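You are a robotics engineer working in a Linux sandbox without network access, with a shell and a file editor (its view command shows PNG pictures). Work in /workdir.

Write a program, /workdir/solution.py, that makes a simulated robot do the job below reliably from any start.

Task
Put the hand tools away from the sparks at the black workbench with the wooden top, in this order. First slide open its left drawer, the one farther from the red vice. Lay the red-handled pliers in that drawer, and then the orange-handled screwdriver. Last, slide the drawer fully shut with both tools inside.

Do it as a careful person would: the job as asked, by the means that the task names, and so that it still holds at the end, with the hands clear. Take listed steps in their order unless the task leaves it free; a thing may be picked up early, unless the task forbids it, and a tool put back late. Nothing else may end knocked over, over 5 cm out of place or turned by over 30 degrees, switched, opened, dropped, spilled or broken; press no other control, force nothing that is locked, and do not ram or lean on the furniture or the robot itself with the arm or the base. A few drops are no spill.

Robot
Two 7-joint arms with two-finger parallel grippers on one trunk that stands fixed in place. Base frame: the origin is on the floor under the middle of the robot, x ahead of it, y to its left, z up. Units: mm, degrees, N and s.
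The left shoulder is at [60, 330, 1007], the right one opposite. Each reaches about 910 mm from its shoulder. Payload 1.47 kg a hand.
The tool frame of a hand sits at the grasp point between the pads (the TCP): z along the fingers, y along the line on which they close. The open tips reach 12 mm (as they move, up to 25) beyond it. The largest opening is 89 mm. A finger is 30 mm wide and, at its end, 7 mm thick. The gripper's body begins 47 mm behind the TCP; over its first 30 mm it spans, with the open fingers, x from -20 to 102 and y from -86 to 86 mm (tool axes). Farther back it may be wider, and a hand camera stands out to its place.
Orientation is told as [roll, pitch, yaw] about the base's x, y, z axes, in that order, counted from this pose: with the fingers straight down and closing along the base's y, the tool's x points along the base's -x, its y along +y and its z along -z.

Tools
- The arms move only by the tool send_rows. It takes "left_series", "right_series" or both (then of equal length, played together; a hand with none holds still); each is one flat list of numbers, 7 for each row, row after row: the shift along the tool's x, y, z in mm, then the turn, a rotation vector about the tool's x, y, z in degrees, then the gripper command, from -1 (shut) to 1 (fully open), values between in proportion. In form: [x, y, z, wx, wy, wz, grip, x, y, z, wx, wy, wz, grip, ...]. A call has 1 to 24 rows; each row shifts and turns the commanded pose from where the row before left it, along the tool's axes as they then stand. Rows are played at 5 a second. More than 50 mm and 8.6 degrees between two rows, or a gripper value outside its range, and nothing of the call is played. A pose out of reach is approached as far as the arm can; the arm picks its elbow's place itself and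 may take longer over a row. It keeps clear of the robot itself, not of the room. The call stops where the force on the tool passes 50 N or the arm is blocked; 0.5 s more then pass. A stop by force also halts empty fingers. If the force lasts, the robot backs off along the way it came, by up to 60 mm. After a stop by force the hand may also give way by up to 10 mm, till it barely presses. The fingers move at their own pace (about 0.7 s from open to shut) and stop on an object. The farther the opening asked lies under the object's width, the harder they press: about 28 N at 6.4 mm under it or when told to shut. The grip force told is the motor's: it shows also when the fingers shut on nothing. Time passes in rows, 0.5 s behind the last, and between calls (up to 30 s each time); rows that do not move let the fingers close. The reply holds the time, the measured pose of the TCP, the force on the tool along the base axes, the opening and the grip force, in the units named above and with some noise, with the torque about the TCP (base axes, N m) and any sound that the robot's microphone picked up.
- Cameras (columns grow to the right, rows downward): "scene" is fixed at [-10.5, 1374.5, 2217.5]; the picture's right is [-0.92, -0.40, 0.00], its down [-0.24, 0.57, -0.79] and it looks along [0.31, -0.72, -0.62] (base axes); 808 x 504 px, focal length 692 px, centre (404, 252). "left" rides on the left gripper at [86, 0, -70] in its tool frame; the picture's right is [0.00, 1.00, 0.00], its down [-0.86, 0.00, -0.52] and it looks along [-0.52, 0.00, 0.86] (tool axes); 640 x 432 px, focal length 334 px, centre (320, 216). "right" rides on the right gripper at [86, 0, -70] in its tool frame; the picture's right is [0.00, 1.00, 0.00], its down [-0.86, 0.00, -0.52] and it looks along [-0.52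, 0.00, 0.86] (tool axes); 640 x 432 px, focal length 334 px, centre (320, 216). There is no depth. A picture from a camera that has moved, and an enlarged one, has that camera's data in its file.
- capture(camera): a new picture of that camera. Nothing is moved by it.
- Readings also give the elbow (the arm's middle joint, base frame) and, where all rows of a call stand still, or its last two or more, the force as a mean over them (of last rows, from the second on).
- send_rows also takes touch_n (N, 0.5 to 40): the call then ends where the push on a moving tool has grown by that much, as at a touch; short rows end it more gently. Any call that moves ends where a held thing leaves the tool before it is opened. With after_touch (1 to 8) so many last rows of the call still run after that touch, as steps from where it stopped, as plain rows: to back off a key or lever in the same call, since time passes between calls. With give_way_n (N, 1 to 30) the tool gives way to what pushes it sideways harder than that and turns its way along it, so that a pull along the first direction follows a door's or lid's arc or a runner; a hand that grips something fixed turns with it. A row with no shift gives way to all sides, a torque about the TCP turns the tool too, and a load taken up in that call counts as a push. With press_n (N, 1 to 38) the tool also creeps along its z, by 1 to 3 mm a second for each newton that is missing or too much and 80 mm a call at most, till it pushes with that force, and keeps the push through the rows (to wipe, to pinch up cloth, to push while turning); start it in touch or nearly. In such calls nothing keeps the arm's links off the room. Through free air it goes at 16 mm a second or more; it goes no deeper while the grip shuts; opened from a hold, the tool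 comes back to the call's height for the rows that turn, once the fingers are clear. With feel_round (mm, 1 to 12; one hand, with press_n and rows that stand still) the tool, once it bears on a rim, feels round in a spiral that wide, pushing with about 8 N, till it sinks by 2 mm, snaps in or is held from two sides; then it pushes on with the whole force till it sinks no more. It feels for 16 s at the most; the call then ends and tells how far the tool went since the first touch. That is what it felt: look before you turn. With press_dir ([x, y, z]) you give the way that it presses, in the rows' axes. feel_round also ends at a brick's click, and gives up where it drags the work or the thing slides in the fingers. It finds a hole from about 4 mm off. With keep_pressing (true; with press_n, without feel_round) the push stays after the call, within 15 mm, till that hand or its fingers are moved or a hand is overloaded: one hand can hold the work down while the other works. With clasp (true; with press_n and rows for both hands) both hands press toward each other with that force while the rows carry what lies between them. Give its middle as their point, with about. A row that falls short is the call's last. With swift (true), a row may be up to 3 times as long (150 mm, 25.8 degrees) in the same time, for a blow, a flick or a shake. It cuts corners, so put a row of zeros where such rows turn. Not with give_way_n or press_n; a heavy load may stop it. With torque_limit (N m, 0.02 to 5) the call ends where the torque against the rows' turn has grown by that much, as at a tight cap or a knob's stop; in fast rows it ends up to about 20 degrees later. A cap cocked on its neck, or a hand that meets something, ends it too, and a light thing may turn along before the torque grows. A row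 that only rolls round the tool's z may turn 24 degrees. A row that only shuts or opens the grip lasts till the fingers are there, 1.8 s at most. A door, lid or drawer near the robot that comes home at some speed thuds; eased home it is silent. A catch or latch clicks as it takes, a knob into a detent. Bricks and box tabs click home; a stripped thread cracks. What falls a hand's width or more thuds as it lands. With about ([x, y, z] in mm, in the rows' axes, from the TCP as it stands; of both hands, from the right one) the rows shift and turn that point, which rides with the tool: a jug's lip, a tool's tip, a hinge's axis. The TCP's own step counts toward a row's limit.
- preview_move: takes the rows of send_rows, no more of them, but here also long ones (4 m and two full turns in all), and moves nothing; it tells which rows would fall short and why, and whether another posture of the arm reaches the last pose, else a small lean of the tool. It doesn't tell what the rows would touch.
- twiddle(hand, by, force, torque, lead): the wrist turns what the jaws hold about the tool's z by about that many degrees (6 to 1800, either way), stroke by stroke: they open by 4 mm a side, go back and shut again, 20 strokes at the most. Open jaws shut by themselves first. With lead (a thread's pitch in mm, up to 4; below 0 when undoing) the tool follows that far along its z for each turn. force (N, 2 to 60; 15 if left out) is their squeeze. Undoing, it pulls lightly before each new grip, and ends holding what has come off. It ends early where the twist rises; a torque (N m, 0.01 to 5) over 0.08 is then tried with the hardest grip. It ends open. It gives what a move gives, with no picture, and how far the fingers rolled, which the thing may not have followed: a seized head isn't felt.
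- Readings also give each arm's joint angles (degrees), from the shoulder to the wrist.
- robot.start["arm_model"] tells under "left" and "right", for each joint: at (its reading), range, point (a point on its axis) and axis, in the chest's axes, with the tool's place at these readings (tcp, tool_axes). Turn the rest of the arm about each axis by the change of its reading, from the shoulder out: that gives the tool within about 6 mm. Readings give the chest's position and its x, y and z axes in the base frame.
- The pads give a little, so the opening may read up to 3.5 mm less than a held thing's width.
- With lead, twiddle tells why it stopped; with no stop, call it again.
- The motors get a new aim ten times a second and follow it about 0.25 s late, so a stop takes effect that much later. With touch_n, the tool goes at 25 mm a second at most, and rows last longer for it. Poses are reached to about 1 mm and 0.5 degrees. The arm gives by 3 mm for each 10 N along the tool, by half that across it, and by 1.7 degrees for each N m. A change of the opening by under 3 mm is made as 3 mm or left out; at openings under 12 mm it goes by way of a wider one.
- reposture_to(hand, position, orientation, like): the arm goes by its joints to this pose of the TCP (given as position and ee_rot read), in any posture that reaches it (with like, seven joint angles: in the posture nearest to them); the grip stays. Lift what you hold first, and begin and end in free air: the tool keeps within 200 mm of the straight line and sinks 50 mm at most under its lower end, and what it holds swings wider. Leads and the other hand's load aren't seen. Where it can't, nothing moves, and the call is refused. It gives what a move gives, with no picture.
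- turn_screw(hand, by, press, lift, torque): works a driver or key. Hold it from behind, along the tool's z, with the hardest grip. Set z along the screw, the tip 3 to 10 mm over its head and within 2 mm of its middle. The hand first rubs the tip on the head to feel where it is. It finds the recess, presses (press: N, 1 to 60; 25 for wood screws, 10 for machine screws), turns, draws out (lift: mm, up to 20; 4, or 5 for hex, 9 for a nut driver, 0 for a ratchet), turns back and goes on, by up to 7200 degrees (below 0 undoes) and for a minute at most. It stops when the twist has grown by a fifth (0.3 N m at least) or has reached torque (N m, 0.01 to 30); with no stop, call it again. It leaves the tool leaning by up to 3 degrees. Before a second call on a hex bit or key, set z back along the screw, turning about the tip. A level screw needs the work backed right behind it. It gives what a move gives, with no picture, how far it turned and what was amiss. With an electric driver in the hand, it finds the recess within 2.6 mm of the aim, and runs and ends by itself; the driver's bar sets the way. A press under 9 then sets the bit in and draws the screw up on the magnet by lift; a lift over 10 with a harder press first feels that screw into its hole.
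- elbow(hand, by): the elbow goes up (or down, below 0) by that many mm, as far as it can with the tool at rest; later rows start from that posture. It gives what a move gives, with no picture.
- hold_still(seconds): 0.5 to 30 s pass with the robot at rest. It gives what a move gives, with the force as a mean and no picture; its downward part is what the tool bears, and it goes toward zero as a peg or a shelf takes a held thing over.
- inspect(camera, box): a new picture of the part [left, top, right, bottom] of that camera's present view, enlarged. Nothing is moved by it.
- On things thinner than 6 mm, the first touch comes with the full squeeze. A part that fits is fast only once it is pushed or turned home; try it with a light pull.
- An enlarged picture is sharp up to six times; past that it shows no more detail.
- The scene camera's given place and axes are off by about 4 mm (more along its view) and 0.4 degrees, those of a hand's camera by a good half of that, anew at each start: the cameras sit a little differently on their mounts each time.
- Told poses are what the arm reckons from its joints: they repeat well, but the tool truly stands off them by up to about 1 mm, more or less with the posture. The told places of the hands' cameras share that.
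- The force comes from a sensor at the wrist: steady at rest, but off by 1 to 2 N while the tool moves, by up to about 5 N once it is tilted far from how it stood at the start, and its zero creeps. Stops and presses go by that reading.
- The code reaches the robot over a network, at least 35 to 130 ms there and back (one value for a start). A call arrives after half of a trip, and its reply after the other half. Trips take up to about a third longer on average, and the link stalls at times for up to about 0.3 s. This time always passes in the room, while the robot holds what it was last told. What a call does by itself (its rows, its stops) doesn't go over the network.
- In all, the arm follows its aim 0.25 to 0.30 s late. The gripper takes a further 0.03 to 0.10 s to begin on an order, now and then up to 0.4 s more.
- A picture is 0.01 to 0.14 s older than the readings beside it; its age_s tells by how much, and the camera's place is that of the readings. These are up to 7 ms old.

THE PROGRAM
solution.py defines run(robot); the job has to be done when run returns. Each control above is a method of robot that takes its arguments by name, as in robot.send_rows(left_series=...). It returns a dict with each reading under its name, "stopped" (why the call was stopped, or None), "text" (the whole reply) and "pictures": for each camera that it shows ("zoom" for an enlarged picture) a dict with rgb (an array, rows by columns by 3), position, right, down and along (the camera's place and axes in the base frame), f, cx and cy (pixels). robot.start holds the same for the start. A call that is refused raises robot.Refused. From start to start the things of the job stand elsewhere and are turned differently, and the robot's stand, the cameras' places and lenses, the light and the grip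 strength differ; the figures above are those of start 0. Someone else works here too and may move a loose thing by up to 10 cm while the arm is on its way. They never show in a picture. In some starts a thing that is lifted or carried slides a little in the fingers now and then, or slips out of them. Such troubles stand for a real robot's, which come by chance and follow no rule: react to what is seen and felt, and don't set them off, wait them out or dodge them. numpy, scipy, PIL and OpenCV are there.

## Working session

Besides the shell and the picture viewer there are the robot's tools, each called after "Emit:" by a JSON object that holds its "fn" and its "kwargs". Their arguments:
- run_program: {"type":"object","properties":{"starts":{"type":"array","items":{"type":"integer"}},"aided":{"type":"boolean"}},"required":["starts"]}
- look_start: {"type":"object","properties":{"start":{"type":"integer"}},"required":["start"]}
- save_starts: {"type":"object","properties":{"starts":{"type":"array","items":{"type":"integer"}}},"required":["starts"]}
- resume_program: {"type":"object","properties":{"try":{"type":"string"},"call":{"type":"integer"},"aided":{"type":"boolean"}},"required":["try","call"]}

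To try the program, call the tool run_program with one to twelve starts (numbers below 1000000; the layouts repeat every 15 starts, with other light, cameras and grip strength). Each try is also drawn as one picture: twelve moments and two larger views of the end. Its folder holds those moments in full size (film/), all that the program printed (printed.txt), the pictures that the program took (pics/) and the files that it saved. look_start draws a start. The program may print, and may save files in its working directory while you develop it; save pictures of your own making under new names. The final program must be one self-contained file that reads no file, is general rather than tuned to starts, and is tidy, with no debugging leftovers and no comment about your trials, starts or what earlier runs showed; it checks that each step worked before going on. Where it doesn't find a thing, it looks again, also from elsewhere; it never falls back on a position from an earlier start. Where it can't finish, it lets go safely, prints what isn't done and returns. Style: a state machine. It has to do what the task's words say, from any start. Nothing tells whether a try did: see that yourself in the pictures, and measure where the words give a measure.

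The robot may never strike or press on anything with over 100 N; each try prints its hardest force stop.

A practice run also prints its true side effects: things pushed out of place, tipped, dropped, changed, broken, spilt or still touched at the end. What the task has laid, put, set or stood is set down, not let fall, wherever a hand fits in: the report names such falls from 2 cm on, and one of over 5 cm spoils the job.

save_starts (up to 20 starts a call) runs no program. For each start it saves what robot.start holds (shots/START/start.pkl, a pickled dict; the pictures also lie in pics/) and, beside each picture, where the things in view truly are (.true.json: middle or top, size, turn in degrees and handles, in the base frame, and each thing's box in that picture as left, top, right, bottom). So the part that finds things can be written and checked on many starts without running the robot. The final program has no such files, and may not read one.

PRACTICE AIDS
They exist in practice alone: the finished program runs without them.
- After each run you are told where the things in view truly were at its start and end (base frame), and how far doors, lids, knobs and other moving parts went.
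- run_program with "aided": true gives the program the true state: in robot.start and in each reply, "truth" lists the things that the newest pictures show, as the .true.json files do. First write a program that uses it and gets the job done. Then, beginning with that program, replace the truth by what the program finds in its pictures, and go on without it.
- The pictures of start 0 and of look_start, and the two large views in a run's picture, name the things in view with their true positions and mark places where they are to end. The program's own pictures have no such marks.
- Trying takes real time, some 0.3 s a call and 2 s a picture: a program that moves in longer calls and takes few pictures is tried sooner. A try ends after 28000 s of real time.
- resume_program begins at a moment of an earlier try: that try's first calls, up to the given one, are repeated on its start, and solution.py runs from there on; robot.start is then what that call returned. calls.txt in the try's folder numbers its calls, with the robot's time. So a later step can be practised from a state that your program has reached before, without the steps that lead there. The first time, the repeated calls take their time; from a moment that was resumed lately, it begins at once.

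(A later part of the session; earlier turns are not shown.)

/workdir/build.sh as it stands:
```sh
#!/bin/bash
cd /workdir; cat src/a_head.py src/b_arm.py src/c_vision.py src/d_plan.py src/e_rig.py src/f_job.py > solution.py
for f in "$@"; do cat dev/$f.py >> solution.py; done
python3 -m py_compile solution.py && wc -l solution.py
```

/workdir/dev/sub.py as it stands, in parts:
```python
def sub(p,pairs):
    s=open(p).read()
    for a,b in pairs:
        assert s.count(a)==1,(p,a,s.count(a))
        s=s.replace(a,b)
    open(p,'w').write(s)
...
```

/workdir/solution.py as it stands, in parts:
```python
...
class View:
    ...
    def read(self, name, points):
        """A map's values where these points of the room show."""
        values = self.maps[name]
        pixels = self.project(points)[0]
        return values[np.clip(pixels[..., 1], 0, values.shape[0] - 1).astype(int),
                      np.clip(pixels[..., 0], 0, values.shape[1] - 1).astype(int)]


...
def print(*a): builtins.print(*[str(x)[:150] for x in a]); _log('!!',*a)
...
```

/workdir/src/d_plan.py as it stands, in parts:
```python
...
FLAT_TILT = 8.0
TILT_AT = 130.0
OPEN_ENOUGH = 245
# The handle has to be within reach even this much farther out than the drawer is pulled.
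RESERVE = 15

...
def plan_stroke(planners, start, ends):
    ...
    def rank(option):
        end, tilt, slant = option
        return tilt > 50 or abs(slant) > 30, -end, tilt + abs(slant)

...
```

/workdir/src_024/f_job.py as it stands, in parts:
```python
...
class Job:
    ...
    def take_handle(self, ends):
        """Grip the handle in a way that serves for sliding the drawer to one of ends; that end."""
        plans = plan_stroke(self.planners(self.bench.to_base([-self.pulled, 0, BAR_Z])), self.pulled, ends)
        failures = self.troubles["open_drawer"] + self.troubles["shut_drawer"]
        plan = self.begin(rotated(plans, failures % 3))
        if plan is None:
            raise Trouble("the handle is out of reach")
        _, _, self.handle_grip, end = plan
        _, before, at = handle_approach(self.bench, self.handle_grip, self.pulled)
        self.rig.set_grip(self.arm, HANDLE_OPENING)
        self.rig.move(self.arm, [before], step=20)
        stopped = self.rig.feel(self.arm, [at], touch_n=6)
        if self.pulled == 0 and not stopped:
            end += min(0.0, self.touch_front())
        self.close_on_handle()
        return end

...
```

Emit:
{"fn": "run_program", "kwargs": {"starts": [4,10,3], "aided": true}}

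```text
start 4: the program ran to its end; ended at 603 s after 286 calls; force stops 0; side effects: none; picture: runs/027_start4/film.png
truly, at the start (base frame, mm): left workbench drawer middle [645.0, 129.0, 778.0], slid to 0.0 (shut 0.0, open 415.0); pliers middle [547.0, -133.0, 908.0], turned 172.0 degrees; cross screwdriver middle [755.0, 69.0, 915.0], turned 149.0 degrees; tape measure middle [700.0, -181.0, 933.0], turned 0.0 degrees
truly, at the end (base frame, mm): left workbench drawer middle [645.0, 129.0, 778.0], slid to -0.0 (shut 0.0, open 415.0); pliers middle [547.0, -133.0, 908.0], turned 172.0 degrees; cross screwdriver middle [755.0, 69.0, 915.0], turned 149.0 degrees
truly, parts that move: left workbench drawer slides from 0 (shut) to 415 (open) mm: 0 at the start, 0 to 300.9 on the way, -0 at the end
cycle (62, 15) done [449.2 131.    0.    0.2]
cycle (50, 45) done [439.4 131.    0.    0.2]
none for 30 45
none for 30 45
cycle (30, 45) done [446.2 131.    0.    0.2]
cycle (62, 30) done [446.5 131.    0.    0.2]
none for 8.0 45
none for 8.0 45
cycle (8.0, 45) done [446.4 131.    0.    0.2]
none for 62 0
cycle (62, 0) done [448.7 131.    0.    0.2]
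Both tools are in the left drawer, and it is shut.

start 10: the program ran to its end; ended at 579 s after 272 calls; force stops 0; side effects: none; picture: runs/027_start10/film.png
truly, at the start (base frame, mm): left workbench drawer middle [795.0, 129.0, 778.0], slid to 0.0 (shut 0.0, open 415.0); pliers middle [669.0, -309.0, 908.0], turned 125.0 degrees; cross screwdriver middle [765.0, 112.0, 915.0], turned -12.0 degrees
truly, at the end (base frame, mm): left workbench drawer middle [795.0, 129.0, 778.0], slid to -0.0 (shut 0.0, open 415.0); pliers middle [669.0, -309.0, 908.0], turned 125.0 degrees; cross screwdriver middle [765.0, 112.0, 915.0], turned -12.0 degrees
truly, parts that move: left workbench drawer slides from 0 (shut) to 415 (open) mm: 0 at the start, 0 to 299.6 on the way, -0 at the end
cycle (62, 15) done [598.9 129.    0.   -0.3]
cycle (50, 45) done [588.9 129.1   0.   -0.3]
cycle (30, 45) done [588.9 129.1   0.   -0.3]
cycle (62, 30) done [596.7 129.    0.   -0.3]
cycle (8.0, 45) done [588.9 129.1   0.   -0.3]
cycle (62, 0) done [598.7 129.    0.   -0.3]
Both tools are in the left drawer, and it is shut.

start 3: the program ran to its end; ended at 572 s after 280 calls; force stops 0; side effects: none; picture: runs/027_start3/film.png
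truly, at the start (base frame, mm): left workbench drawer middle [689.0, -436.0, 778.0], slid to 0.0 (shut 0.0, open 415.0); pliers middle [671.0, -671.0, 908.0], turned -123.0 degrees; cross screwdriver middle [713.0, -196.0, 915.0], turned -113.0 degrees
truly, at the end (base frame, mm): left workbench drawer middle [689.0, -436.0, 778.0], slid to -0.0 (shut 0.0, open 415.0); pliers middle [671.0, -671.0, 908.0], turned -123.0 degrees; cross screwdriver middle [713.0, -196.0, 915.0], turned -113.0 degrees
truly, parts that move: left workbench drawer slides from 0 (shut) to 415 (open) mm: 0 at the start, 0 to 272.2 on the way, -0 at the end
cycle (62, 15) done [ 551.  -295.9    0.   -44.9]
cycle (50, 45) done [ 544.1 -289.     0.   -44.9]
open_drawer: the pose is out of reach
cycle (30, 45) done [ 543.8 -288.7    0.   -44.9]
cycle (62, 30) done [ 549.7 -294.6    0.   -44.9]
cycle (8.0, 45) done [ 544.2 -289.1    0.   -44.9]
cycle (62, 0) done [ 551.1 -296.     0.   -44.9]
Both tools are in the left drawer, and it is shut.
```

```bash
cd /workdir && python3 - <<'E'
import sys; sys.path.insert(0,'dev')
from sub import sub
sub('src/f_job.py',[("        if self.pulled == 0 and not stopped:\n","        if self.pulled == 0 and not stopped and abs(self.handle_grip.slant) <= USUAL_SLANT:\n")])
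sub('src/d_plan.py',[("TILT_AT = 130.0\n","TILT_AT = 130.0\n# Steeper or more slanted grips on the handle are a last resort.\nUSUAL_TILT, USUAL_SLANT = 50, 30\n"),
 ("return tilt > 50 or abs(slant) > 30, -end","return tilt > USUAL_TILT or abs(slant) > USUAL_SLANT, -end")])
E
grep -n "out of reach" -B12 -A25 runs/027_start3/trace.txt | cut -c1-260 | head -80; ./build.sh force_grip trace
```

```text
134-   rows l n=1  p=[ 547.1 -300.2  800.5] err=[ 0.  -0.1  0. ] F=[0.  2.3 0.2] w=11.5 g=28.0 q=[ 74  81 -20  46 -80  60  30]  
135-   rows l n=9 36 p=[ 531.1 -284.   800.2] err=[ 1.7 -1.4 -0.3] F=[ 3.9 -1.4  0.2] w=11.2 g=28.1 q=[ 78  75 -22  59 -82  59  36]  
136-   rows l n=22 18 p=[ 457.4 -210.6  800.5] err=[ 2.3 -2.2  0.3] F=[ 4.6 -1.9  0.3] w=11.2 g=28.4 q=[ 90  58 -23  91 -87  62  52]  
137-   rows l n=1  p=[ 457.3 -210.7  800.5] err=[ 2.2 -2.3  0.3] F=[0.4 0.2 0.2] w=22.0 g=0.0 q=[ 90  58 -23  91 -87  62  52]  
138-   rows l n=5  p=[ 456.8 -213.1  803.4] err=[ 1.1 -2.6  0.5] F=[-0.1 -0.4  0.2] w=22.0 g=0.2 q=[ 83  52 -17  90 -77  55  23]  
139-   rows l n=1  p=[ 456.7 -214.   805.1] err=[ 1.  -3.5  2.2] F=[ 1.6 -2.1  3.3] w=11.5 g=27.8 q=[ 83  52 -17  90 -78  56  23]  
140-   rows l n=1  p=[ 456.8 -214.2  805.1] err=[ 0.1 -0.2  0. ] F=[-2.   4.3  2.6] w=11.5 g=27.9 q=[ 83  52 -17  90 -77  56  22]  
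141-   rows l n=24 18 p=[ 375.8 -132.8  805.1] err=[ 2.8 -2.   0. ] F=[ 4.2 -2.2  1.2] w=11.5 g=28.0 q=[ 91  38 -17 115 -81  60  35]  
142-   rows l n=5 18 p=[ 358.7 -115.6  805.1] err=[ 3.1 -2.1  0. ] F=[ 5.1 -2.   0.9] w=11.5 g=28.4 q=[ 93  35 -16 119 -81  61  38]  
143-== leave_handle t=244.5 pulled=265.9 arm=left HandleGrip(side=-1, slant=45, tilt=30) bench=[ 543.8 -288.7    0.   -44.9]
144-   rows l n=1  p=[ 358.6 -115.5  805. ] err=[ 3.  -2.  -0.1] F=[-0.1 -0.2  0.1] w=36.4 g=0.1 q=[ 93  35 -16 119 -82  61  38]  
145-   rows l n=4  p=[ 314.2 -120.5  821.2] err=[ 0.1 -1.8 -0.1] F=[ 0.  -0.1 -0.1] w=36.4 g=0.1 q=[ 96  32 -13 120 -77  66  36]  
146:   rows l n=8  p=[ 313.6 -121.   929.8] err=[0. 0. 0.] F=[ 0.1 -0.5  0. ] w=36.4 g=0.2 q=[ 94  16 -11 121 -70  70  14] the pose is out of reach ['left hand out of reach, approached as far as the arm can: row 6 (row 6: the arm would meet the other arm; shor
147:!! open_drawer: the pose is out of reach
148-== recover t=249.1 pulled=265.9 arm=left
149-== check_open t=249.1 pulled=265.9 arm=left
150-   post l p=[ 393.8 -138.4 1073.4] q=[ 54  -5   2 119 -12  32  19] dq=1.8 
151-   rows l n=1  p=[ 393.4 -139.1 1073.7] err=[-0.2  0.   0.3] F=[0.5 1.  0.2] w=88.4 g=0.1 q=[ 54  -4   2 119 -12  32  19]  
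152-   view 12 left
153-   find_handle [-244.9   -3.   799.5]
154-== look_for_tool t=252.5 pulled=265.9 arm=left
155-== shut_drawer t=252.5 pulled=265.9 arm=left
156-   post l p=[ 333.9   57.2 1455.8] q=[ 44 -35   1  95   1  60   0] dq=1.0 
157-   post r p=[372.7 -58.  980.6] q=[ 57  34   0  79 -27 124  31] dq=0.2 
158-   rows r n=1  p=[372.7 -58.  980.6] err=[-0.2  0.3  0.6] F=[-2.1 -0.1 -0.8] w=36.0 g=0.0 q=[ 57  34   0  79 -27 124  31]  
159-   rows r n=8  p=[369.7 -56.3 820.3] err=[-0.1 -0.1 -0.2] F=[-1.9  0.  -0.6] w=36.0 g=0.1 q=[ 59  51  -1  82 -27 111  46]  
160-   rows r n=11 6 p=[ 366.8 -102.2  803.5] err=[0.2 0.6 0.6] F=[-2.4  0.  -0.9] w=36.0 g=0.0 q=[ 57  46  -2  94 -28 104  48]  
161-   rows r n=1  p=[ 367.9 -103.4  806.1] err=[ 1.3 -0.6  3.2] F=[-1.9 -2.6  7.4] w=11.5 g=27.8 q=[ 57  46  -2  94 -28 104  48]  
162-   rows r n=1  p=[ 367.9 -103.4  806.2] err=[0.  0.  0.1] F=[-2.5  0.  -0.1] w=11.5 g=27.7 q=[ 57  46  -2  94 -28 104  48]  
163-   rows r n=24 18 p=[ 449.2 -184.7  806.4] err=[-1.2  0.9  0.2] F=[-7.7  0.6  3.4] w=11.5 g=28.6 q=[ 49  44  -7  98 -36  96  41]  
164-   rows r n=4 18 p=[ 463.2 -198.1  806.4] err=[-1.   1.1  0.2] F=[-7.5  0.3  3.7] w=11.5 g=28.1 q=[ 48  44  -8  98 -38  95  40]  
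165-   rows r n=1  p=[ 463.2 -198.1  806.4] err=[-1.   1.1  0.2] F=[-2.2 -0.4 -0.5] w=22.0 g=0.1 q=[ 48  44  -8  98 -38  95  40]  
166-   rows r n=5  p=[ 461.9 -199.2  799.6] err=[ 0.7  0.  -0.6] F=[-1.7 -0.3 -1.1] w=22.0 g=0.1 q=[ 55  55 -12  93 -41 103  56]  
167-   rows r n=1  p=[ 462.  -199.6  800.4] err=[ 0.8 -0.4  0.2] F=[-3.6 -1.1  4.3] w=11.2 g=27.7 q=[ 54  55 -12  93 -41 103  56]  
168-   rows r n=1  p=[ 462.  -199.6  800.4] err=[0. 0. 0.] F=[-3.2 -0.7  2.1] w=11.2 g=28.0 q=[ 54  55 -12  93 -41 103  56]  
169-   rows r n=23 18 p=[ 540.3 -277.9  800.1] err=[-0.7  0.4 -0.3] F=[-7.7  1.1  3.9] w=11.2 g=28.2 q=[ 46  57 -17  90 -48  95  50]  
170-   rows r n=24 20 p=[ 555.1 -292.6  800.5] err=[0. 0. 0.] F=[-3.1  0.   1.3] w=11.2 g=27.6 q=[ 45  58 -18  89 -49  94  49] stopped in row 15 (right hand): the force on the tool changed by as mu ['heard: click']
171-== leave_handle t=290.2 pulled=-0.1 arm=right HandleGrip(side=1, slant=-45, tilt=30) bench=[ 543.8 -288.7    0.   -44.9]
172-   rows r n=1  p=[ 555.1 -292.6  800.5] err=[0. 0. 0.] F=[-2.4 -0.6 -0.5] w=36.0 g=0.1 q=[ 45  58 -18  89 -49  94  49]  
1483 solution.py
```

```bash
cd /workdir && cat src/b_arm.py src/c_vision.py
```

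```text
# ---------------------------------------------------------------- the arms

def tip_reach(opening):
    """How far the finger tips stand beyond the TCP; they swing forward as they shut."""
    return 25.0 - 55.0 * (1.0 - np.sqrt(1.0 - ((opening / 2 - 8.7) / 55.0) ** 2))


def finger_balls(opening):
    return np.array([[x, side * (opening / 2 + out), tip_reach(opening) - back, radius]
                     for side in (-1, 1) for x in (-7, 7)
                     for back, out, radius in ((7, 3, 8), (21, 4, 9), (36, 7, 11), (56, 13, 12))])


def hand_balls(opening):
    knuckle = 52 + 0.26 * opening
    return np.array([[0, knuckle, -58, 13], [0, -knuckle, -58, 13], [0, 22, -72, 28], [0, -22, -72, 28],
                     [0, 15, -115, 42], [0, -15, -115, 42], [-50, 0, -112, 30], [88, 0, -72, 22],
                     [55, 0, -105, 15], [0, 0, -170, 44], [0, 0, -240, 48]])


class Arm:
    """Kinematics of one arm and its outline as balls (x, y, z, radius)."""

    def __init__(self, start, name):
        model = start["arm_model"][name]
        chest, chest_axes = np.array(start["chest position"]), np.array(start["chest axes"])
        self.name = name
        self.zero = np.array(model["at"])
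        self.low, self.high = np.array(model["range"]).T
        self.points = np.array(model["point"]) @ chest_axes + chest
        self.axes = np.array(model["axis"]) @ chest_axes
        self.axes /= np.linalg.norm(self.axes, axis=1, keepdims=True)
        self.tool = Pose(np.array(model["tcp"]) @ chest_axes + chest, (np.array(model["tool_axes"]) @ chest_axes).T)
        self.shoulder = self.points[0]
        self.sense = np.sign(self.axes[0, 2])
        self.side = np.sign(self.shoulder[1])

    def forward(self, joints):
        """The tool's pose, and a point on each joint's axis and that axis."""
        R, shift = np.eye(3), np.zeros(3)
        points, axes = np.empty((7, 3)), np.empty((7, 3))
        for i in range(7):
            points[i], axes[i] = R @ self.points[i] + shift, R @ self.axes[i]
            R = R @ turn(self.axes[i], joints[i] - self.zero[i])
            shift = points[i] - R @ self.points[i]
        return Pose(R @ self.tool.p + shift, R @ self.tool.R), points, axes

    def solve(self, pose, joints, rounds=12):
        """The least change of the joints that reaches the pose, or None."""
        for _ in range(rounds):
            now, points, axes = self.forward(joints)
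            error = np.r_[pose.p - now.p, 200 * Rotation.from_matrix(pose.R @ now.R.T).as_rotvec()]
            if np.linalg.norm(error) < 0.5:
                return joints
            jacobian = np.vstack([np.cross(axes, now.p - points).T, 200 * axes.T])
            change = np.degrees(jacobian.T @ np.linalg.solve(jacobian @ jacobian.T + 60 * np.eye(6), error))
            joints = np.clip(joints + change * min(1.0, 25 / np.abs(change).max()), self.low, self.high)
        return None

    def comfortable(self, joints, margin):
        """Away from the joints' ends by the margin, the elbow up and not stretched straight."""
        return (np.all(joints > self.low + margin) and np.all(joints < self.high - margin)
                and joints[3] > 16 + 4 * margin and abs(joints[2]) < 100)

    def within_reach(self, pose):
        """Whether the wrist, which stands 76 mm off the tool's axis, can be got there at all."""
        wrist = pose.p - 247 * pose.R[:, 2] - self.shoulder
        along = wrist @ pose.R[:, 2]
        return np.hypot(along, np.sqrt(max(0.0, wrist @ wrist - along ** 2)) - 76) < 645

    def postures(self, pose, margin):
        """Comfortable sets of joint angles for a pose."""
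        wrist = pose.p - 247 * pose.R[:, 2] - self.shoulder
        found = []
        if not self.within_reach(pose):
            return found
        for twist in (0, 110, -110):
            seed = np.array([self.sense * bearing(wrist), 0, 0, 110, twist, 60, 0.0])
            now, _, axes = self.forward(seed)
            seed[6] = np.clip(np.degrees(np.arctan2(np.cross(now.R[:, 0], pose.R[:, 0]) @ axes[6],
                                                    now.R[:, 0] @ pose.R[:, 0])), -150, 150)
            joints = self.solve(pose, seed, rounds=30)
            if joints is not None and self.comfortable(joints, margin):
                if all(np.abs(joints - other).max() > 40 for other in found):
                    found.append(joints)
        return found

    def outline(self, joints, opening):
        """Balls round the fingers, round the hand and wrist, round the forearm and round the upper arm."""
        pose, points, axes = self.forward(joints)
        wrist = [[*(points[4] + offset * axes[5]), 52] for offset in (-40, 40)]
        back = -self.sense * axes[4]
        forearm = [[*(points[4] + length * back), 60] for length in (85, 170, 255)] + [[*points[3], 90]]
        upper = [[*(points[1] + part * (points[2] - points[1])), 75] for part in (0.35, 0.7)]
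        return (placed(finger_balls(opening), pose), np.vstack([placed(hand_balls(opening), pose), wrist]),
                np.array(forearm), np.array(upper))

    def post(self):
        """Balls round the part of the arm that only turns on the spot."""
        return np.array([[*(self.shoulder - drop * UP), radius] for drop, radius in ((0, 115), (100, 85), (200, 65))])


# ---------------------------------------------------------------- seeing

def patch(xs, ys, z=0.0):
    return np.array([[x, y, z] for x in xs for y in ys], float)


def mirrored(points):
    points = np.array(points, float)
    return np.vstack([points, points * [1, -1, 1]])


def colour_ratios(rgb):
    """How much redder than green, and greener than blue, each pixel is."""
    level = np.log(rgb + 8.0)
    return level[..., 0] - level[..., 1], level[..., 1] - level[..., 2]


def colour_cast(picture):
    """A camera's tint, taken from the greyest large part of a picture of the room."""
    rgb = cv2.GaussianBlur(picture["rgb"].astype(np.float32), (0, 0), 2)
    u, v = colour_ratios(rgb[(rgb.min(axis=2) > 50) & (rgb.max(axis=2) < 245)])
    grey = (u + v > np.percentile(u + v, 5)) & (u + v < np.percentile(u + v, 30))
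    return float(np.median(u[grey])), float(np.median(v[grey]))


class View:
    """A picture as maps of how red, orange, wooden ... each pixel is; NaN where the robot hides the room."""

    def __init__(self, picture, cast, balls, hand=None):
        self.position = np.array(picture["position"], float)
        self.axes = np.array([picture["right"], picture["down"], picture["along"]], float)
        self.focal, self.centre = picture["f"], np.array([picture["cx"], picture["cy"]]) + 1  # maps get a rim
        rgb = cv2.GaussianBlur(picture["rgb"].astype(np.float32), (0, 0), 0.7)
        u, v = colour_ratios(rgb)
        u, v = u - cast[0], v - cast[1]
        light = np.log(rgb.mean(axis=2) + 20)
        lit = ramp(rgb[..., 0], 35, 60)
        paling = 1 + 0.5 * ramp(rgb[..., 0], 190, 245)    # overexposure washes colours out
        warm = cv2.GaussianBlur(u + v, (0, 0), 1.2)
        burnt = rgb[..., 0] > 0.94 * np.percentile(rgb[..., 0], 99)
        around = cv2.medianBlur(np.ascontiguousarray(picture["rgb"]), 51).astype(np.float32)
        wood = ramp(warm, 0.11, 0.18) * ramp(warm, 0.6, 0.45) * ramp(rgb[..., 0], 60, 90)
        wood[burnt & (warm < 0.18)] = np.nan
        maps = {
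            "red": ramp(u - 0.8 * np.maximum(v, 0), 0.25, 0.45) * lit,
            "orange": ramp(paling * u, 0.2, 0.33) * ramp(paling * v, 0.18, 0.3) * lit,
            "dull": ramp(rgb.max(axis=2), 170, 120) * ramp(u + v, 0.3, 0.15),
            "wood": wood,
            "bare": cv2.erode(np.nan_to_num(wood, nan=1), np.ones((5, 5))),
            "odd": ramp(np.abs(np.log((rgb + 20) / (around + 20))).sum(axis=2)
                        + 3 * np.abs(v + cast[1] - colour_ratios(around)[1]), 0.3, 0.8),
            "glint": ramp(light - cv2.morphologyEx(light, cv2.MORPH_OPEN, np.ones((13, 13))), 0.12, 0.55),
            "light": light,
        }
        self.maps = {name: np.pad(maps[name].astype(np.float32), 1, constant_values=np.nan) for name in maps}
        self.hide(balls, hand)

    def hide(self, balls, hand=None):
        """Blank out what lies behind these balls, and behind the fingers of the hand (pose, opening)."""
        mask = np.zeros(self.maps["light"].shape, np.uint8)
        pixels, depths = self.project(balls[:, :3])
        for pixel, depth, ball in zip(pixels, depths, balls):
            if depth > 2 * ball[3]:
                radius = self.focal * ball[3] * np.linalg.norm(ball[:3] - self.position) / depth ** 2
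                cv2.circle(mask, tuple(int(c) for c in pixel), round(1.1 * radius), 1, -1)
        if hand is not None:
            pose, opening = hand
            inner, tip = opening / 2 - 2, tip_reach(opening) + 1
            blocks = [((-16, 15), (inner, inner + 12), (tip - 45, tip)),
                      ((-16, 15), (inner, inner + 22), (tip - 70, tip - 38))]
            for side, block in itertools.product((-1, 1), blocks):
                corners = np.array(list(itertools.product(*block))) * [1, side, 1]
                hull = cv2.convexHull(self.project(corners @ pose.R.T + pose.p)[0].astype(np.int32))
                cv2.fillConvexPoly(mask, hull, 1)
        for values in self.maps.values():
            values[mask > 0] = np.nan

    def project(self, points):
        local = (points - self.position) @ self.axes.T
        depth = np.maximum(local[..., 2], 1e-3)
        return self.centre + self.focal * local[..., :2] / depth[..., None], depth

    def read(self, name, points):
        """A map's values where these points of the room show."""
        values = self.maps[name]
        pixels = self.project(points)[0]
        return values[np.clip(pixels[..., 1], 0, values.shape[0] - 1).astype(int),
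                      np.clip(pixels[..., 0], 0, values.shape[1] - 1).astype(int)]


def mean_seen(values, least):
    """The mean of the last axis without its NaNs; if under the share least is seen, it fades to zero."""
    return np.nansum(values, axis=-1) / np.maximum(np.isfinite(values).sum(axis=-1), least * values.shape[-1])


def scores_at(view, looks, origins, yaw):
    """How well a model, a list of (map, points, weight), suits the picture at each of these origins."""
    R = turn(UP, yaw)
    return sum(weight * mean_seen(view.read(name, origins[:, None] + points @ R.T), 0.6)
               for name, points, weight in looks)


def best_match(view, looks, around, reach, step, swing, notch):
    """Try a model on a grid of places round a guess; the best score and place."""
    offsets = np.arange(-reach, reach + step / 2, step)
    origins = patch(offsets, offsets) + around.p
    best = (-np.inf, around)
    for yaw in around.yaw + np.arange(-swing, swing + notch / 2, notch):
        scores = scores_at(view, looks, origins, yaw)
        if scores.max() > best[0]:
            best = (scores.max(), Place(*origins[scores > scores.max() - 1e-3].mean(axis=0), wrap(yaw)))
    return best


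# A tool is carried by the first of its holds; the others serve to draw it to where that one can be got at.
Tool = namedtuple("Tool", "name colour area looks coloured_at body middle axis_height holds release")
Hold = namedtuple("Hold", "at width opening rolls skews")
Fit = namedtuple("Fit", "score place tool")


def pliers(spread):
    """The pliers, nose towards +x, with each leg swung out by so many degrees about the hinge."""
    hinge = np.array([46.0, 0.0, 0.0])
    spine = [(-83, 20.5), (-72, 21), (-60, 21), (-48, 21), (-36, 20.3), (-24, 19.2), (-12, 17.8), (0, 16), (9, 15)]

    def legs(points):
        return mirrored((np.array(points, float) - hinge) @ turn(UP, -spread).T + hinge)

    looks = [("red", legs([[x, y + dy, 0] for x, y in spine for dy in (-3.5, 3.5)]), 1.0),
             ("red", legs([[x, y + dy, 0] for x, y in spine for dy in (-11, 11)]), -0.6),
             ("red", legs(patch((-97, -92, 21, 26), (15, 20))), -0.3),
             ("odd", legs(patch(range(36, 85, 8), (-5,))), 0.15),
             ("odd", patch(range(-157, -108, 8), (-5, 5)), -0.15)]
    body = legs([[x, y, 0] for x, y in spine + [(22, 10), (34, 6), (46, 6), (58, -5), (70, -4), (81, -2)]])
    holds = [Hold(at=spread - 4, width=51, opening=76 + 2 * spread, rolls=(0,), skews=range(-24, 25, 12)),
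             Hold(at=66, width=26, opening=50 + spread, rolls=(0,), skews=range(-48, 49, 12)),
             Hold(at=-62, width=56, opening=78, rolls=(0,), skews=range(-12, 13, 12) if spread < 3 else ())]
    return Tool(name="pliers", colour="red", area=(500, 7000), looks=looks, coloured_at=-36,
                body=np.c_[body, np.full(len(body), 7)], middle=0, axis_height=7, holds=holds, release=68)


def screwdriver():
    """The screwdriver, from its handle's middle with the tip towards +x."""
    looks = [("orange", patch((-47, -43, -39), (-10, -7, 7, 10), 5), 0.3),
             ("orange", patch((32, 37, 42, 47), (-8, -3, 3, 8), 5), 0.3),
             ("dull", patch(range(-30, 25, 6), (-11, 0, 11), 5), 0.35),
             ("orange", patch(range(-30, 25, 6), (0,), 10), -0.2),
             ("orange", patch((30, 32, 34), (-6, 0, 6), 5), 0.1),
             ("orange", patch((-34, -32, -30), (-6, 0, 6), 5), -0.1),
             ("orange", mirrored([[-44, 20, 0], [-58, 5, 0], [58, 7, 0], [34, 17, 0], [40, 17, 0], [46, 17, 0]]), -0.3),
             ("odd", patch(range(60, 145, 8), (0,)), 0.15),
             ("odd", patch(range(-140, -55, 8), (0,)), -0.15)]
    body = [[x, 0, 0, 15.5] for x in range(-39, 40, 13)] + [[x, 0, -3, 4] for x in range(58, 149, 10)]
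    holds = [Hold(at=2, width=32, opening=60, rolls=range(-16, 17, 8), skews=range(-32, 33, 16)),
             Hold(at=-40, width=32, opening=58, rolls=(0,), skews=range(-32, 33, 16)),
             Hold(at=75, width=7, opening=48, rolls=(0,), skews=range(-48, 49, 16)),
             Hold(at=120, width=7, opening=48, rolls=(0,), skews=range(-48, 49, 16))]
    return Tool(name="screwdriver", colour="orange", area=(80, 2500), looks=looks, coloured_at=0,
                body=np.array(body), middle=50, axis_height=15.5, holds=holds, release=52)


# The tools in the order of the task, each in all the shapes that it can take.
TOOLS = {"pliers": [pliers(spread) for spread in range(0, 19, 2)], "screwdriver": [screwdriver()]}

_BOW = [(0, 0), (0, 12), (1, 24), (2, 36), (4, 46), (9, 56), (20, 62), (32, 63)]
HANDLE_LOOKS = [("glint", mirrored([[x + dx, y, 0] for x, y in _BOW for dx in (-2.5, 0, 2.5)]), 1.0),
                ("glint", mirrored([[x + dx, y, 0] for x, y in _BOW[:5] for dx in (-14, 14)]), -0.7),
                ("glint", mirrored(patch((-3, 0, 3, 6), (80, 90))), -0.8)]


def best_fit(fits):
    return max(filter(None, fits), key=lambda fit: fit.score, default=None)


def agreed_fit(fits):
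    """Of fits from several cameras, the best of those that point the way that has most support."""
    def support(fit):
        return sum(other.score for other in fits if other and abs(wrap(other.place.yaw - fit.place.yaw)) < 45)

    return max(filter(None, fits), key=lambda fit: (support(fit), fit.score), default=None)


def refine_tool(view, shapes, guess, reach):
    """Fit a tool near a guess, either way round and in each of its shapes."""
    def fit(tools, places, *grid):
        return best_fit(Fit(*best_match(view, tool.looks, place, *grid), tool) for tool in tools for place in places)

    _, rough, tool = fit(shapes[::3], [guess], reach, 5, 180, 8)
    flipped = Place(*rough.to_base([2 * tool.coloured_at, 0, 0]), rough.yaw + 180)
    return fit(shapes, [fit(shapes, [rough, flipped], 8, 2, 9, 3).place], 2, 1, 3, 1)


def find_tool(view, name, bench, xs, ys, surface):
    """Search a level area of the bench (ranges in its axes) for a tool; its fit, or None."""
    def in_area(fit):
        x, y, _ = bench.to_local(fit.place.to_base([tool.coloured_at, 0, 0]))
        return xs[0] < x < xs[1] and ys[0] < y < ys[1]

    step, tool = 3, TOOLS[name][0]
    if surface < TOP_Z:
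        x, _, z = bench.to_local(view.position)
        xs = xs[0], min(xs[1], *(-x * (edge - surface) / (z - edge) for edge in (TOP_Z, UNDERSIDE_Z)))
    if xs[1] - xs[0] < 20:
        return None
    grid = np.broadcast_arrays(np.arange(*xs, step)[:, None], np.arange(*ys, step), surface + tool.axis_height)
    cells = bench.to_base(np.stack(grid, axis=-1))
    coloured = view.read(tool.colour, cells) > 0.5
    count, labels = cv2.connectedComponents(cv2.dilate(coloured.astype(np.uint8), np.ones((15, 15))))
    blobs = [cells[coloured & (labels == label)] for label in range(1, count)]
    fits = [refine_tool(view, TOOLS[name], Place(*blob.mean(axis=0), 0.0), 55)
            for blob in sorted(blobs, key=len, reverse=True)[:8]
            if tool.area[0] < len(blob) * step ** 2 < tool.area[1]]
    return best_fit(fit for fit in fits if fit.score > 0.65 and in_area(fit))


def find_clutter(views, bench, body):
    """Upright boxes round what stands on the top near a tool's body: where two pictures show no wood and none does."""
    step, heights = 5, np.arange(8, 80, 10)
    offsets = np.arange(-240, 241, step)
    feet = patch(offsets + body[:, 0].mean(), offsets + body[:, 1].mean(), TOP_Z)
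    bare = np.array([view.read("bare", feet[:, None] + heights[:, None] * UP) for view in views])
    filled = np.logical_and.accumulate(~(bare > 0.3).any(axis=0), axis=1) & (np.isfinite(bare).sum(axis=0) > 1)
    x, y, _ = bench.to_local(feet).T
    off_tool = (np.linalg.norm(feet[:, None, :2] - body[:, :2], axis=2) - body[:, 3]).min(axis=1) > 10
    tops = (filled * (heights + 5)).max(axis=1) * (off_tool & (x > 15) & (y < LEFT_END - 15))
    tops = cv2.morphologyEx(tops.astype(np.uint8).reshape(len(offsets), -1), cv2.MORPH_OPEN, np.ones((3, 3))).ravel()
    corner = [step, step, 0]
    return np.stack([feet - corner, feet + corner + tops[:, None] * UP], axis=1)[tops > 0]


def find_bench(views):
    """Fit the rectangle of the top to where all pictures show wood at its height; its score and the bench's axes."""
    step, half = 10, 2000
    line = np.arange(-half, half, step)
    cells = np.stack(np.broadcast_arrays(line[None], line[:, None], TOP_Z), axis=-1)
    wood = np.array([view.read("wood", cells) for view in views])
    seen = np.isfinite(wood).any(axis=0)
    evidence = (mean_seen(np.moveaxis(wood, 0, -1), 1e-3) + np.nan_to_num(wood, nan=1).min(axis=0) - 1) * seen
    depth, length = int(TOP_DEPTH / step), int((LEFT_END - RIGHT_END) / step)
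    middle = half // step
    best = (-np.inf, None)
    for yaw in np.arange(-100, 100, 1.0):
        turned = cv2.warpAffine(evidence.astype(np.float32), cv2.getRotationMatrix2D((middle, middle), yaw, 1),
                                evidence.shape)
        inside = cv2.boxFilter(turned, -1, (depth, length), anchor=(0, 0), normalize=False)
        border = cv2.boxFilter(turned, -1, (depth + 12, length + 12), anchor=(6, 6), normalize=False) - inside
        scores = (inside - border)[:-length, middle + 20:middle + 120] / (depth * length)
        row, column = np.unravel_index(scores.argmax(), scores.shape)
        if scores.max() > best[0]:
            corner = np.array([column + 20 - 0.5, row - middle - 0.5, 0]) * step
            best = (scores.max(), Place(*(turn(UP, yaw) @ (corner - [0, RIGHT_END, 0])), yaw))
    return best


def find_front_edge(view, bench):
    """Fit the line where the top's wooden edge ends above the black drawer front; the corrected axes or None."""
    xs, ys = np.arange(-60, 90, 0.5), np.arange(-450, LEFT_END - 40, 6.0)
    light = view.read("light", bench.to_base(np.stack(np.broadcast_arrays(xs[None], ys[:, None], UNDERSIDE_Z), -1)))
    light = cv2.blur(light, (3, 1))
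    rise = np.nan_to_num(np.minimum(light[:, 32:] - light[:, :-32], light[:, 22:-10] - light[:, 10:-22]))
    rows = np.flatnonzero(rise.max(axis=1) > 0.6)
    if len(rows) < 25:
        return None
    edge = np.array([xs[16:-16][rise[row] > 0.8 * rise[row].max()].mean() for row in rows])
    ys = ys[rows]
    far = len(rows) // 2
    slope = np.median((edge[far:] - edge[:-far]) / (ys[far:] - ys[:-far]))
    near = np.abs(edge - slope * ys - np.median(edge - slope * ys)) < 3
    if near.sum() < 25:
        return None
    slope, offset = np.polyfit(ys[near], edge[near], 1)
    return Place(*bench.to_base([offset, 0, 0]), bench.yaw - np.degrees(np.arctan(slope)))


def find_handle(view, bench, pulled, sideways=10):
    """The handle's middle in the bench's axes, or None. Away from the supposed travel it takes a clearer fit."""
    offsets = patch(range(-80, 81, 2), range(-sideways, sideways + 1, 2))
    places = offsets + [BAR_X - pulled, 0, BAR_Z]
    scores = scores_at(view, HANDLE_LOOKS, bench.to_base(places), bench.yaw) - 0.2 * (np.abs(offsets[:, 0]) > 15)
    return places[scores > scores.max() - 0.02].mean(axis=0) if scores.max() > 0.25 else None
```

Emit:
{"fn": "run_program", "kwargs": {"starts": [10,3], "aided": true}}

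```text
start 10: the program ran to its end; ended at 573 s after 266 calls; force stops 0; side effects: none; picture: runs/028_start10/film.png
truly, at the start (base frame, mm): left workbench drawer middle [795.0, 129.0, 778.0], slid to 0.0 (shut 0.0, open 415.0); pliers middle [669.0, -309.0, 908.0], turned 125.0 degrees; cross screwdriver middle [765.0, 112.0, 915.0], turned -12.0 degrees
truly, at the end (base frame, mm): left workbench drawer middle [795.0, 129.0, 778.0], slid to -0.0 (shut 0.0, open 415.0); pliers middle [669.0, -309.0, 908.0], turned 125.0 degrees; cross screwdriver middle [765.0, 112.0, 915.0], turned -12.0 degrees
truly, parts that move: left workbench drawer slides from 0 (shut) to 415 (open) mm: 0 at the start, 0 to 298 on the way, -0 at the end
cycle (62, 15) done [599.1 128.5   0.   -0.3]
cycle (50, 45) done [599.1 128.5   0.   -0.3]
cycle (30, 45) done [599.1 128.5   0.   -0.3]
cycle (62, 30) done [596.4 128.5   0.   -0.3]
cycle (8.0, 45) done [596.4 128.5   0.   -0.3]
cycle (62, 0) done [599.2 128.5   0.   -0.3]
Both tools are in the left drawer, and it is shut.

start 3: the program ran to its end; ended at 569 s after 276 calls; force stops 0; side effects: none; picture: runs/028_start3/film.png
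truly, at the start (base frame, mm): left workbench drawer middle [689.0, -436.0, 778.0], slid to 0.0 (shut 0.0, open 415.0); pliers middle [671.0, -671.0, 908.0], turned -123.0 degrees; cross screwdriver middle [713.0, -196.0, 915.0], turned -113.0 degrees
truly, at the end (base frame, mm): left workbench drawer middle [689.0, -436.0, 778.0], slid to -0.0 (shut 0.0, open 415.0); pliers middle [671.0, -671.0, 908.0], turned -123.0 degrees; cross screwdriver middle [713.0, -196.0, 915.0], turned -113.0 degrees
truly, parts that move: left workbench drawer slides from 0 (shut) to 415 (open) mm: 0 at the start, 0 to 279 on the way, -0 at the end
cycle (62, 15) done [ 552.3 -294.8    0.   -44.9]
cycle (50, 45) done [ 552.3 -294.8    0.   -44.9]
cycle (30, 45) done [ 552.3 -294.8    0.   -44.9]
cycle (62, 30) done [ 550.4 -292.9    0.   -44.9]
cycle (8.0, 45) done [ 550.4 -292.9    0.   -44.9]
cycle (62, 0) done [ 552.4 -294.9    0.   -44.9]
Both tools are in the left drawer, and it is shut.
```

```bash
cd /workdir && ./build.sh && rm -rf src_028 && cp -r src src_028 && awk 'length>120{print FILENAME": "FNR}' solution.py; grep -nE "truth|open\(|pickle|debug|TODO|trial|start [0-9]|import " solution.py; python3 - <<'E'
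import ast,re,collections
src=open('solution.py').read(); t=ast.parse(src)
names=collections.Counter(re.findall(r'[A-Za-z_]\w*',src))
defs=set()
for n in ast.walk(t):
    if isinstance(n,(ast.FunctionDef,ast.ClassDef)): defs.add(n.name)
    if isinstance(n,ast.Name) and isinstance(n.ctx,ast.Store): defs.add(n.id)
    if isinstance(n,ast.Attribute) and isinstance(n.ctx,ast.Store): defs.add(n.attr)
print('used once:',[d for d in defs if names[d]<2])
E
grep -n "#" solution.py | cut -c1-170; md5sum solution.py
```

```text
1413 solution.py
6:import functools
7:import itertools
8:from collections import Counter, namedtuple
10:import cv2
11:import numpy as np
12:from scipy.spatial.transform import Rotation
1094:    def check_open(self):
used once: []
16:# The make of the bench, in its own axes.
30:# ---------------------------------------------------------------- geometry
105:# ---------------------------------------------------------------- the arms
207:# ---------------------------------------------------------------- seeing
238:        self.focal, self.centre = picture["f"], np.array([picture["cx"], picture["cy"]]) + 1  # maps get a rim
244:        paling = 1 + 0.5 * ramp(rgb[..., 0], 190, 245)    # overexposure washes colours out
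321:# A tool is carried by the first of its holds; the others serve to draw it to where that one can be got at.
368:# The tools in the order of the task, each in all the shapes that it can take.
489:# ---------------------------------------------------------------- planning
492:# The robot's base plate, mast and head, as pairs of corners.
602:# Steeper or more slanted grips on the handle are a last resort.
605:# The handle has to be within reach even this much farther out than the drawer is pulled.
672:# A tool crosses the top's edge only this near to the drawer's middle.
674:# Manners of carrying it, the best first: how far it keeps inside that edge till then, and how far it may be turned.
838:# ---------------------------------------------------------------- driving the robot
945:# ---------------------------------------------------------------- the job
950:# Ways to look at a point: (lean from straight down towards the bench, turn to the bench's left).
966:        self.arm = None            # the arm at work
967:        self.bench = None          # the bench's axes
968:        self.located = False       # whether they have been fixed from close by
969:        self.pulled = 0.0          # how far the drawer is out
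970:        self.handle_grip = None    # set while the hand is at the handle
972:        self.overviews = []        # pictures of the top with that tool blanked out
973:        self.bumps = NO_BOXES      # where the fingers have met a thing on the top
974:        self.shift = None          # how the tool is to be drawn, if it is taken by an end
976:        self.carry = None          # the way to the drawer, set while a tool is held
977:        self.lifted = set()        # names of the tools that have been picked up
978:        self.inside = {}           # places of the tools seen in the drawer, by name
995:    # ---- getting about
1056:    # ---- finding the bench and its drawer
1084:    # ---- sliding the drawer
1089:            self.slide(25, step=3, force=36)    # out of its catch
1208:    # ---- putting a tool away
1252:            return True    # from above one end too little of it may show to tell otherwise
1382:    # ---- getting out of trouble, and the end
192cb04367835c8accf0a7cd5cfc427b  solution.py
```

Emit:
{"fn": "run_program", "kwargs": {"starts": [222,223,224,225,226,227,228,229,230,231,232,233]}}

```text
start 222: the program ran to its end; ended at 214 s after 104 calls; force stops 0; side effects: none; picture: runs/029_start222/film.png
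truly, at the start (base frame, mm): left workbench drawer middle [845.0, 179.0, 778.0], slid to 0.0 (shut 0.0, open 415.0); pliers middle [708.0, 56.0, 908.0], turned -68.0 degrees; cross screwdriver middle [769.0, 325.0, 915.0], turned 88.0 degrees
truly, at the end (base frame, mm): left workbench drawer middle [845.0, 179.0, 778.0], slid to -0.0 (shut 0.0, open 415.0); pliers middle [823.0, 50.0, 755.0], turned -89.0 degrees; cross screwdriver middle [825.0, 313.0, 762.0], turned 93.0 degrees
truly, parts that move: left workbench drawer slides from 0 (shut) to 415 (open) mm: 0 at the start, 0 to 296.5 on the way, -0 at the end
Both tools are in the left drawer, and it is shut.

start 223: the program ran to its end; ended at 218 s after 102 calls; force stops 0; side effects: none; picture: runs/029_start223/film.png
truly, at the start (base frame, mm): left workbench drawer middle [795.0, 129.0, 778.0], slid to 0.0 (shut 0.0, open 415.0); pliers middle [677.0, -222.0, 908.0], turned 123.0 degrees; cross screwdriver middle [682.0, -28.0, 915.0], turned 149.0 degrees
truly, at the end (base frame, mm): left workbench drawer middle [795.0, 129.0, 778.0], slid to -0.0 (shut 0.0, open 415.0); pliers middle [790.0, -2.0, 755.0], turned 93.0 degrees; cross screwdriver middle [782.0, 252.0, 762.0], turned 90.0 degrees
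truly, parts that move: left workbench drawer slides from 0 (shut) to 415 (open) mm: 0 at the start, 0 to 298.2 on the way, -0 at the end; right workbench drawer slides from 0 (shut) to 415 (open) mm: 0 at the start, 0 to 0 on the way, 0 at the end
Both tools are in the left drawer, and it is shut.

start 224: the program ran to its end; ended at 213 s after 101 calls; force stops 0; side effects: none; picture: runs/029_start224/film.png
truly, at the start (base frame, mm): left workbench drawer middle [845.0, 129.0, 778.0], slid to 0.0 (shut 0.0, open 415.0); pliers middle [775.0, -419.0, 908.0], turned 48.0 degrees; cross screwdriver middle [749.0, -218.0, 915.0], turned -119.0 degrees
truly, at the end (base frame, mm): left workbench drawer middle [845.0, 129.0, 778.0], slid to -0.0 (shut 0.0, open 415.0); pliers middle [829.0, -11.0, 755.0], turned 96.0 degrees; cross screwdriver middle [836.0, 250.0, 762.0], turned -90.0 degrees
truly, parts that move: left workbench drawer slides from 0 (shut) to 415 (open) mm: 0 at the start, 0 to 296.6 on the way, -0 at the end; right workbench drawer slides from 0 (shut) to 415 (open) mm: 0 at the start, 0 to 0 on the way, 0 at the end; vice jaw slides from 0 (shut) to 80 (open) mm: 0 at the start, 0 to 0 on the way, 0 at the end; vice screw bar turns from 0 (shut) to 200 (open) degrees: 0 at the start, 0 to 0 on the way, 0 at the end
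lay_tool: the pliers slipped from the fingers
Both tools are in the left drawer, and it is shut.

start 225: the program ran to its end; ended at 224 s after 106 calls; force stops 0; side effects: none; picture: runs/029_start225/film.png
truly, at the start (base frame, mm): left workbench drawer middle [845.0, 129.0, 778.0], slid to 0.0 (shut 0.0, open 415.0); pliers middle [718.0, -360.0, 908.0], turned 56.0 degrees; cross screwdriver middle [737.0, -2.0, 915.0], turned 149.0 degrees
truly, at the end (base frame, mm): left workbench drawer middle [845.0, 129.0, 778.0], slid to -0.0 (shut 0.0, open 415.0); pliers middle [843.0, 8.0, 755.0], turned 91.0 degrees; cross screwdriver middle [834.0, 248.0, 762.0], turned 90.0 degrees
truly, parts that move: left workbench drawer slides from 0 (shut) to 415 (open) mm: 0 at the start, 0 to 298.5 on the way, -0 at the end; right workbench drawer slides from 0 (shut) to 415 (open) mm: 0 at the start, 0 to 0 on the way, 0 at the end; vice jaw slides from 0 (shut) to 80 (open) mm: 0 at the start, 0 to 0 on the way, 0 at the end; vice screw bar turns from 0 (shut) to 200 (open) degrees: 0 at the start, 0 to 0 on the way, 0 at the end
Both tools are in the left drawer, and it is shut.

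start 226: the program ran to its end; ended at 222 s after 106 calls; force stops 0; side effects: none; picture: runs/029_start226/film.png
truly, at the start (base frame, mm): left workbench drawer middle [845.0, 179.0, 778.0], slid to 0.0 (shut 0.0, open 415.0); pliers middle [676.0, -339.0, 908.0], turned 79.0 degrees; cross screwdriver middle [719.0, 30.0, 915.0], turned -16.0 degrees
truly, at the end (base frame, mm): left workbench drawer middle [845.0, 179.0, 778.0], slid to -0.0 (shut 0.0, open 415.0); pliers middle [839.0, 51.0, 755.0], turned 92.0 degrees; cross screwdriver middle [831.0, 298.0, 762.0], turned -89.0 degrees
truly, parts that move: left workbench drawer slides from 0 (shut) to 415 (open) mm: 0 at the start, 0 to 294.6 on the way, -0 at the end; right workbench drawer slides from 0 (shut) to 415 (open) mm: 0 at the start, 0 to 0 on the way, 0 at the end; vice jaw slides from 0 (shut) to 80 (open) mm: 0 at the start, 0 to 0 on the way, 0 at the end; vice screw bar turns from 0 (shut) to 200 (open) degrees: 0 at the start, 0 to 0 on the way, 0 at the end
Both tools are in the left drawer, and it is shut.

start 227: the program ran to its end; ended at 264 s after 131 calls; force stops 0; side effects: none; picture: runs/029_start227/film.png
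truly, at the start (base frame, mm): left workbench drawer middle [689.0, -507.0, 778.0], slid to 0.0 (shut 0.0, open 415.0); pliers middle [489.0, -668.0, 908.0], turned 98.0 degrees; cross screwdriver middle [723.0, -585.0, 915.0], turned 145.0 degrees; tape measure middle [398.0, -823.0, 933.0], turned -45.0 degrees
truly, at the end (base frame, mm): left workbench drawer middle [689.0, -507.0, 778.0], slid to -0.0 (shut 0.0, open 415.0); pliers middle [589.0, -587.0, 755.0], turned 48.0 degrees; cross screwdriver middle [759.0, -404.0, 762.0], turned -137.0 degrees
truly, parts that move: left workbench drawer slides from 0 (shut) to 415 (open) mm: 0 at the start, 0 to 280.4 on the way, -0 at the end; right workbench drawer slides from 0 (shut) to 415 (open) mm: 0 at the start, 0 to 0 on the way, 0 at the end
carry_tool: the screwdriver slipped from the fingers
Both tools are in the left drawer, and it is shut.

start 228: the program ran to its end; ended at 229 s after 109 calls; force stops 0; side effects: none; picture: runs/029_start228/film.png
truly, at the start (base frame, mm): left workbench drawer middle [689.0, -436.0, 778.0], slid to 0.0 (shut 0.0, open 415.0); pliers middle [671.0, -671.0, 908.0], turned -123.0 degrees; cross screwdriver middle [714.0, -196.0, 915.0], turned -113.0 degrees; tape measure middle [509.0, -693.0, 933.0], turned -45.0 degrees
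truly, at the end (base frame, mm): left workbench drawer middle [689.0, -436.0, 778.0], slid to -0.0 (shut 0.0, open 415.0); pliers middle [578.0, -500.0, 755.0], turned -131.0 degrees; cross screwdriver middle [757.0, -332.0, 762.0], turned -136.0 degrees
truly, parts that move: left workbench drawer slides from 0 (shut) to 415 (open) mm: 0 at the start, 0 to 269.1 on the way, -0 at the end
Both tools are in the left drawer, and it is shut.

start 229: the program ran to its end; ended at 328 s after 172 calls; force stops 0; side effects: none; picture: runs/029_start229/film.png
truly, at the start (base frame, mm): left workbench drawer middle [645.0, 129.0, 778.0], slid to 0.0 (shut 0.0, open 415.0); pliers middle [547.0, -133.0, 908.0], turned 172.0 degrees; cross screwdriver middle [755.0, 69.0, 915.0], turned 149.0 degrees; tape measure middle [700.0, -181.0, 933.0], turned 0.0 degrees
truly, at the end (base frame, mm): left workbench drawer middle [645.0, 129.0, 778.0], slid to 0.0 (shut 0.0, open 415.0)
truly, parts that move: left workbench drawer slides from 0 (shut) to 415 (open) mm: 0 at the start, 0 to 276.2 on the way, 0 at the end; right workbench drawer slides from 0 (shut) to 415 (open) mm: 0 at the start, 0 to 0 on the way, 0 at the end
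carry_tool: the pliers slipped from the fingers
carry_tool: the screwdriver slipped from the fingers
carry_tool: the screwdriver slipped from the fingers
Both tools are in the left drawer, and it is shut.

start 230: the program ran to its end; ended at 231 s after 112 calls; force stops 0; side effects: none; picture: runs/029_start230/film.png
truly, at the start (base frame, mm): left workbench drawer middle [845.0, 129.0, 778.0], slid to 0.0 (shut 0.0, open 415.0); pliers middle [702.0, -102.0, 908.0], turned 123.0 degrees; cross screwdriver middle [813.0, 319.0, 915.0], turned -129.0 degrees
truly, at the end (base frame, mm): left workbench drawer middle [845.0, 129.0, 778.0], slid to 0.0 (shut 0.0, open 415.0); pliers middle [846.0, -1.0, 755.0], turned 89.0 degrees; cross screwdriver middle [834.0, 255.0, 762.0], turned -89.0 degrees
truly, parts that move: left workbench drawer slides from 0 (shut) to 415 (open) mm: 0 at the start, 0 to 299.6 on the way, 0 at the end
Both tools are in the left drawer, and it is shut.

start 231: the program ran to its end; ended at 241 s after 113 calls; force stops 0; side effects: none; picture: runs/029_start231/film.png
truly, at the start (base frame, mm): left workbench drawer middle [760.0, -506.0, 778.0], slid to 0.0 (shut 0.0, open 415.0); pliers middle [622.0, -653.0, 908.0], turned 164.0 degrees; cross screwdriver middle [726.0, -430.0, 915.0], turned -129.0 degrees
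truly, at the end (base frame, mm): left workbench drawer middle [760.0, -506.0, 778.0], slid to -0.0 (shut 0.0, open 415.0); pliers middle [674.0, -589.0, 755.0], turned 48.0 degrees; cross screwdriver middle [843.0, -409.0, 762.0], turned -135.0 degrees
truly, parts that move: left workbench drawer slides from 0 (shut) to 415 (open) mm: 0 at the start, 0 to 298.6 on the way, -0 at the end
Both tools are in the left drawer, and it is shut.

start 232: the program ran to its end; ended at 244 s after 114 calls; force stops 0; side effects: none; picture: runs/029_start232/film.png
truly, at the start (base frame, mm): left workbench drawer middle [645.0, 129.0, 778.0], slid to 0.0 (shut 0.0, open 415.0); pliers middle [873.0, -133.0, 908.0], turned -135.0 degrees; cross screwdriver middle [628.0, 21.0, 915.0], turned 166.0 degrees
truly, at the end (base frame, mm): left workbench drawer middle [645.0, 129.0, 778.0], slid to 0.0 (shut 0.0, open 415.0); pliers middle [614.0, 253.0, 755.0], turned -89.0 degrees; cross screwdriver middle [621.0, 4.0, 762.0], turned 91.0 degrees
truly, parts that move: left workbench drawer slides from 0 (shut) to 415 (open) mm: 0 at the start, 0 to 278 on the way, 0 at the end
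Both tools are in the left drawer, and it is shut.

start 233: the program ran to its end; ended at 222 s after 106 calls; force stops 0; side effects: none; picture: runs/029_start233/film.png
truly, at the start (base frame, mm): left workbench drawer middle [689.0, -436.0, 778.0], slid to 0.0 (shut 0.0, open 415.0); pliers middle [514.0, -584.0, 908.0], turned 134.0 degrees; cross screwdriver middle [527.0, -439.0, 915.0], turned -63.0 degrees
truly, at the end (base frame, mm): left workbench drawer middle [689.0, -436.0, 778.0], slid to -0.0 (shut 0.0, open 415.0); pliers middle [579.0, -525.0, 755.0], turned 45.0 degrees; cross screwdriver middle [762.0, -334.0, 762.0], turned -133.0 degrees
truly, parts that move: left workbench drawer slides from 0 (shut) to 415 (open) mm: 0 at the start, 0 to 274.3 on the way, -0 at the end; right workbench drawer slides from 0 (shut) to 415 (open) mm: 0 at the start, 0 to 0 on the way, 0 at the end
lay_tool: the pliers slipped from the fingers
Both tools are in the left drawer, and it is shut.
```

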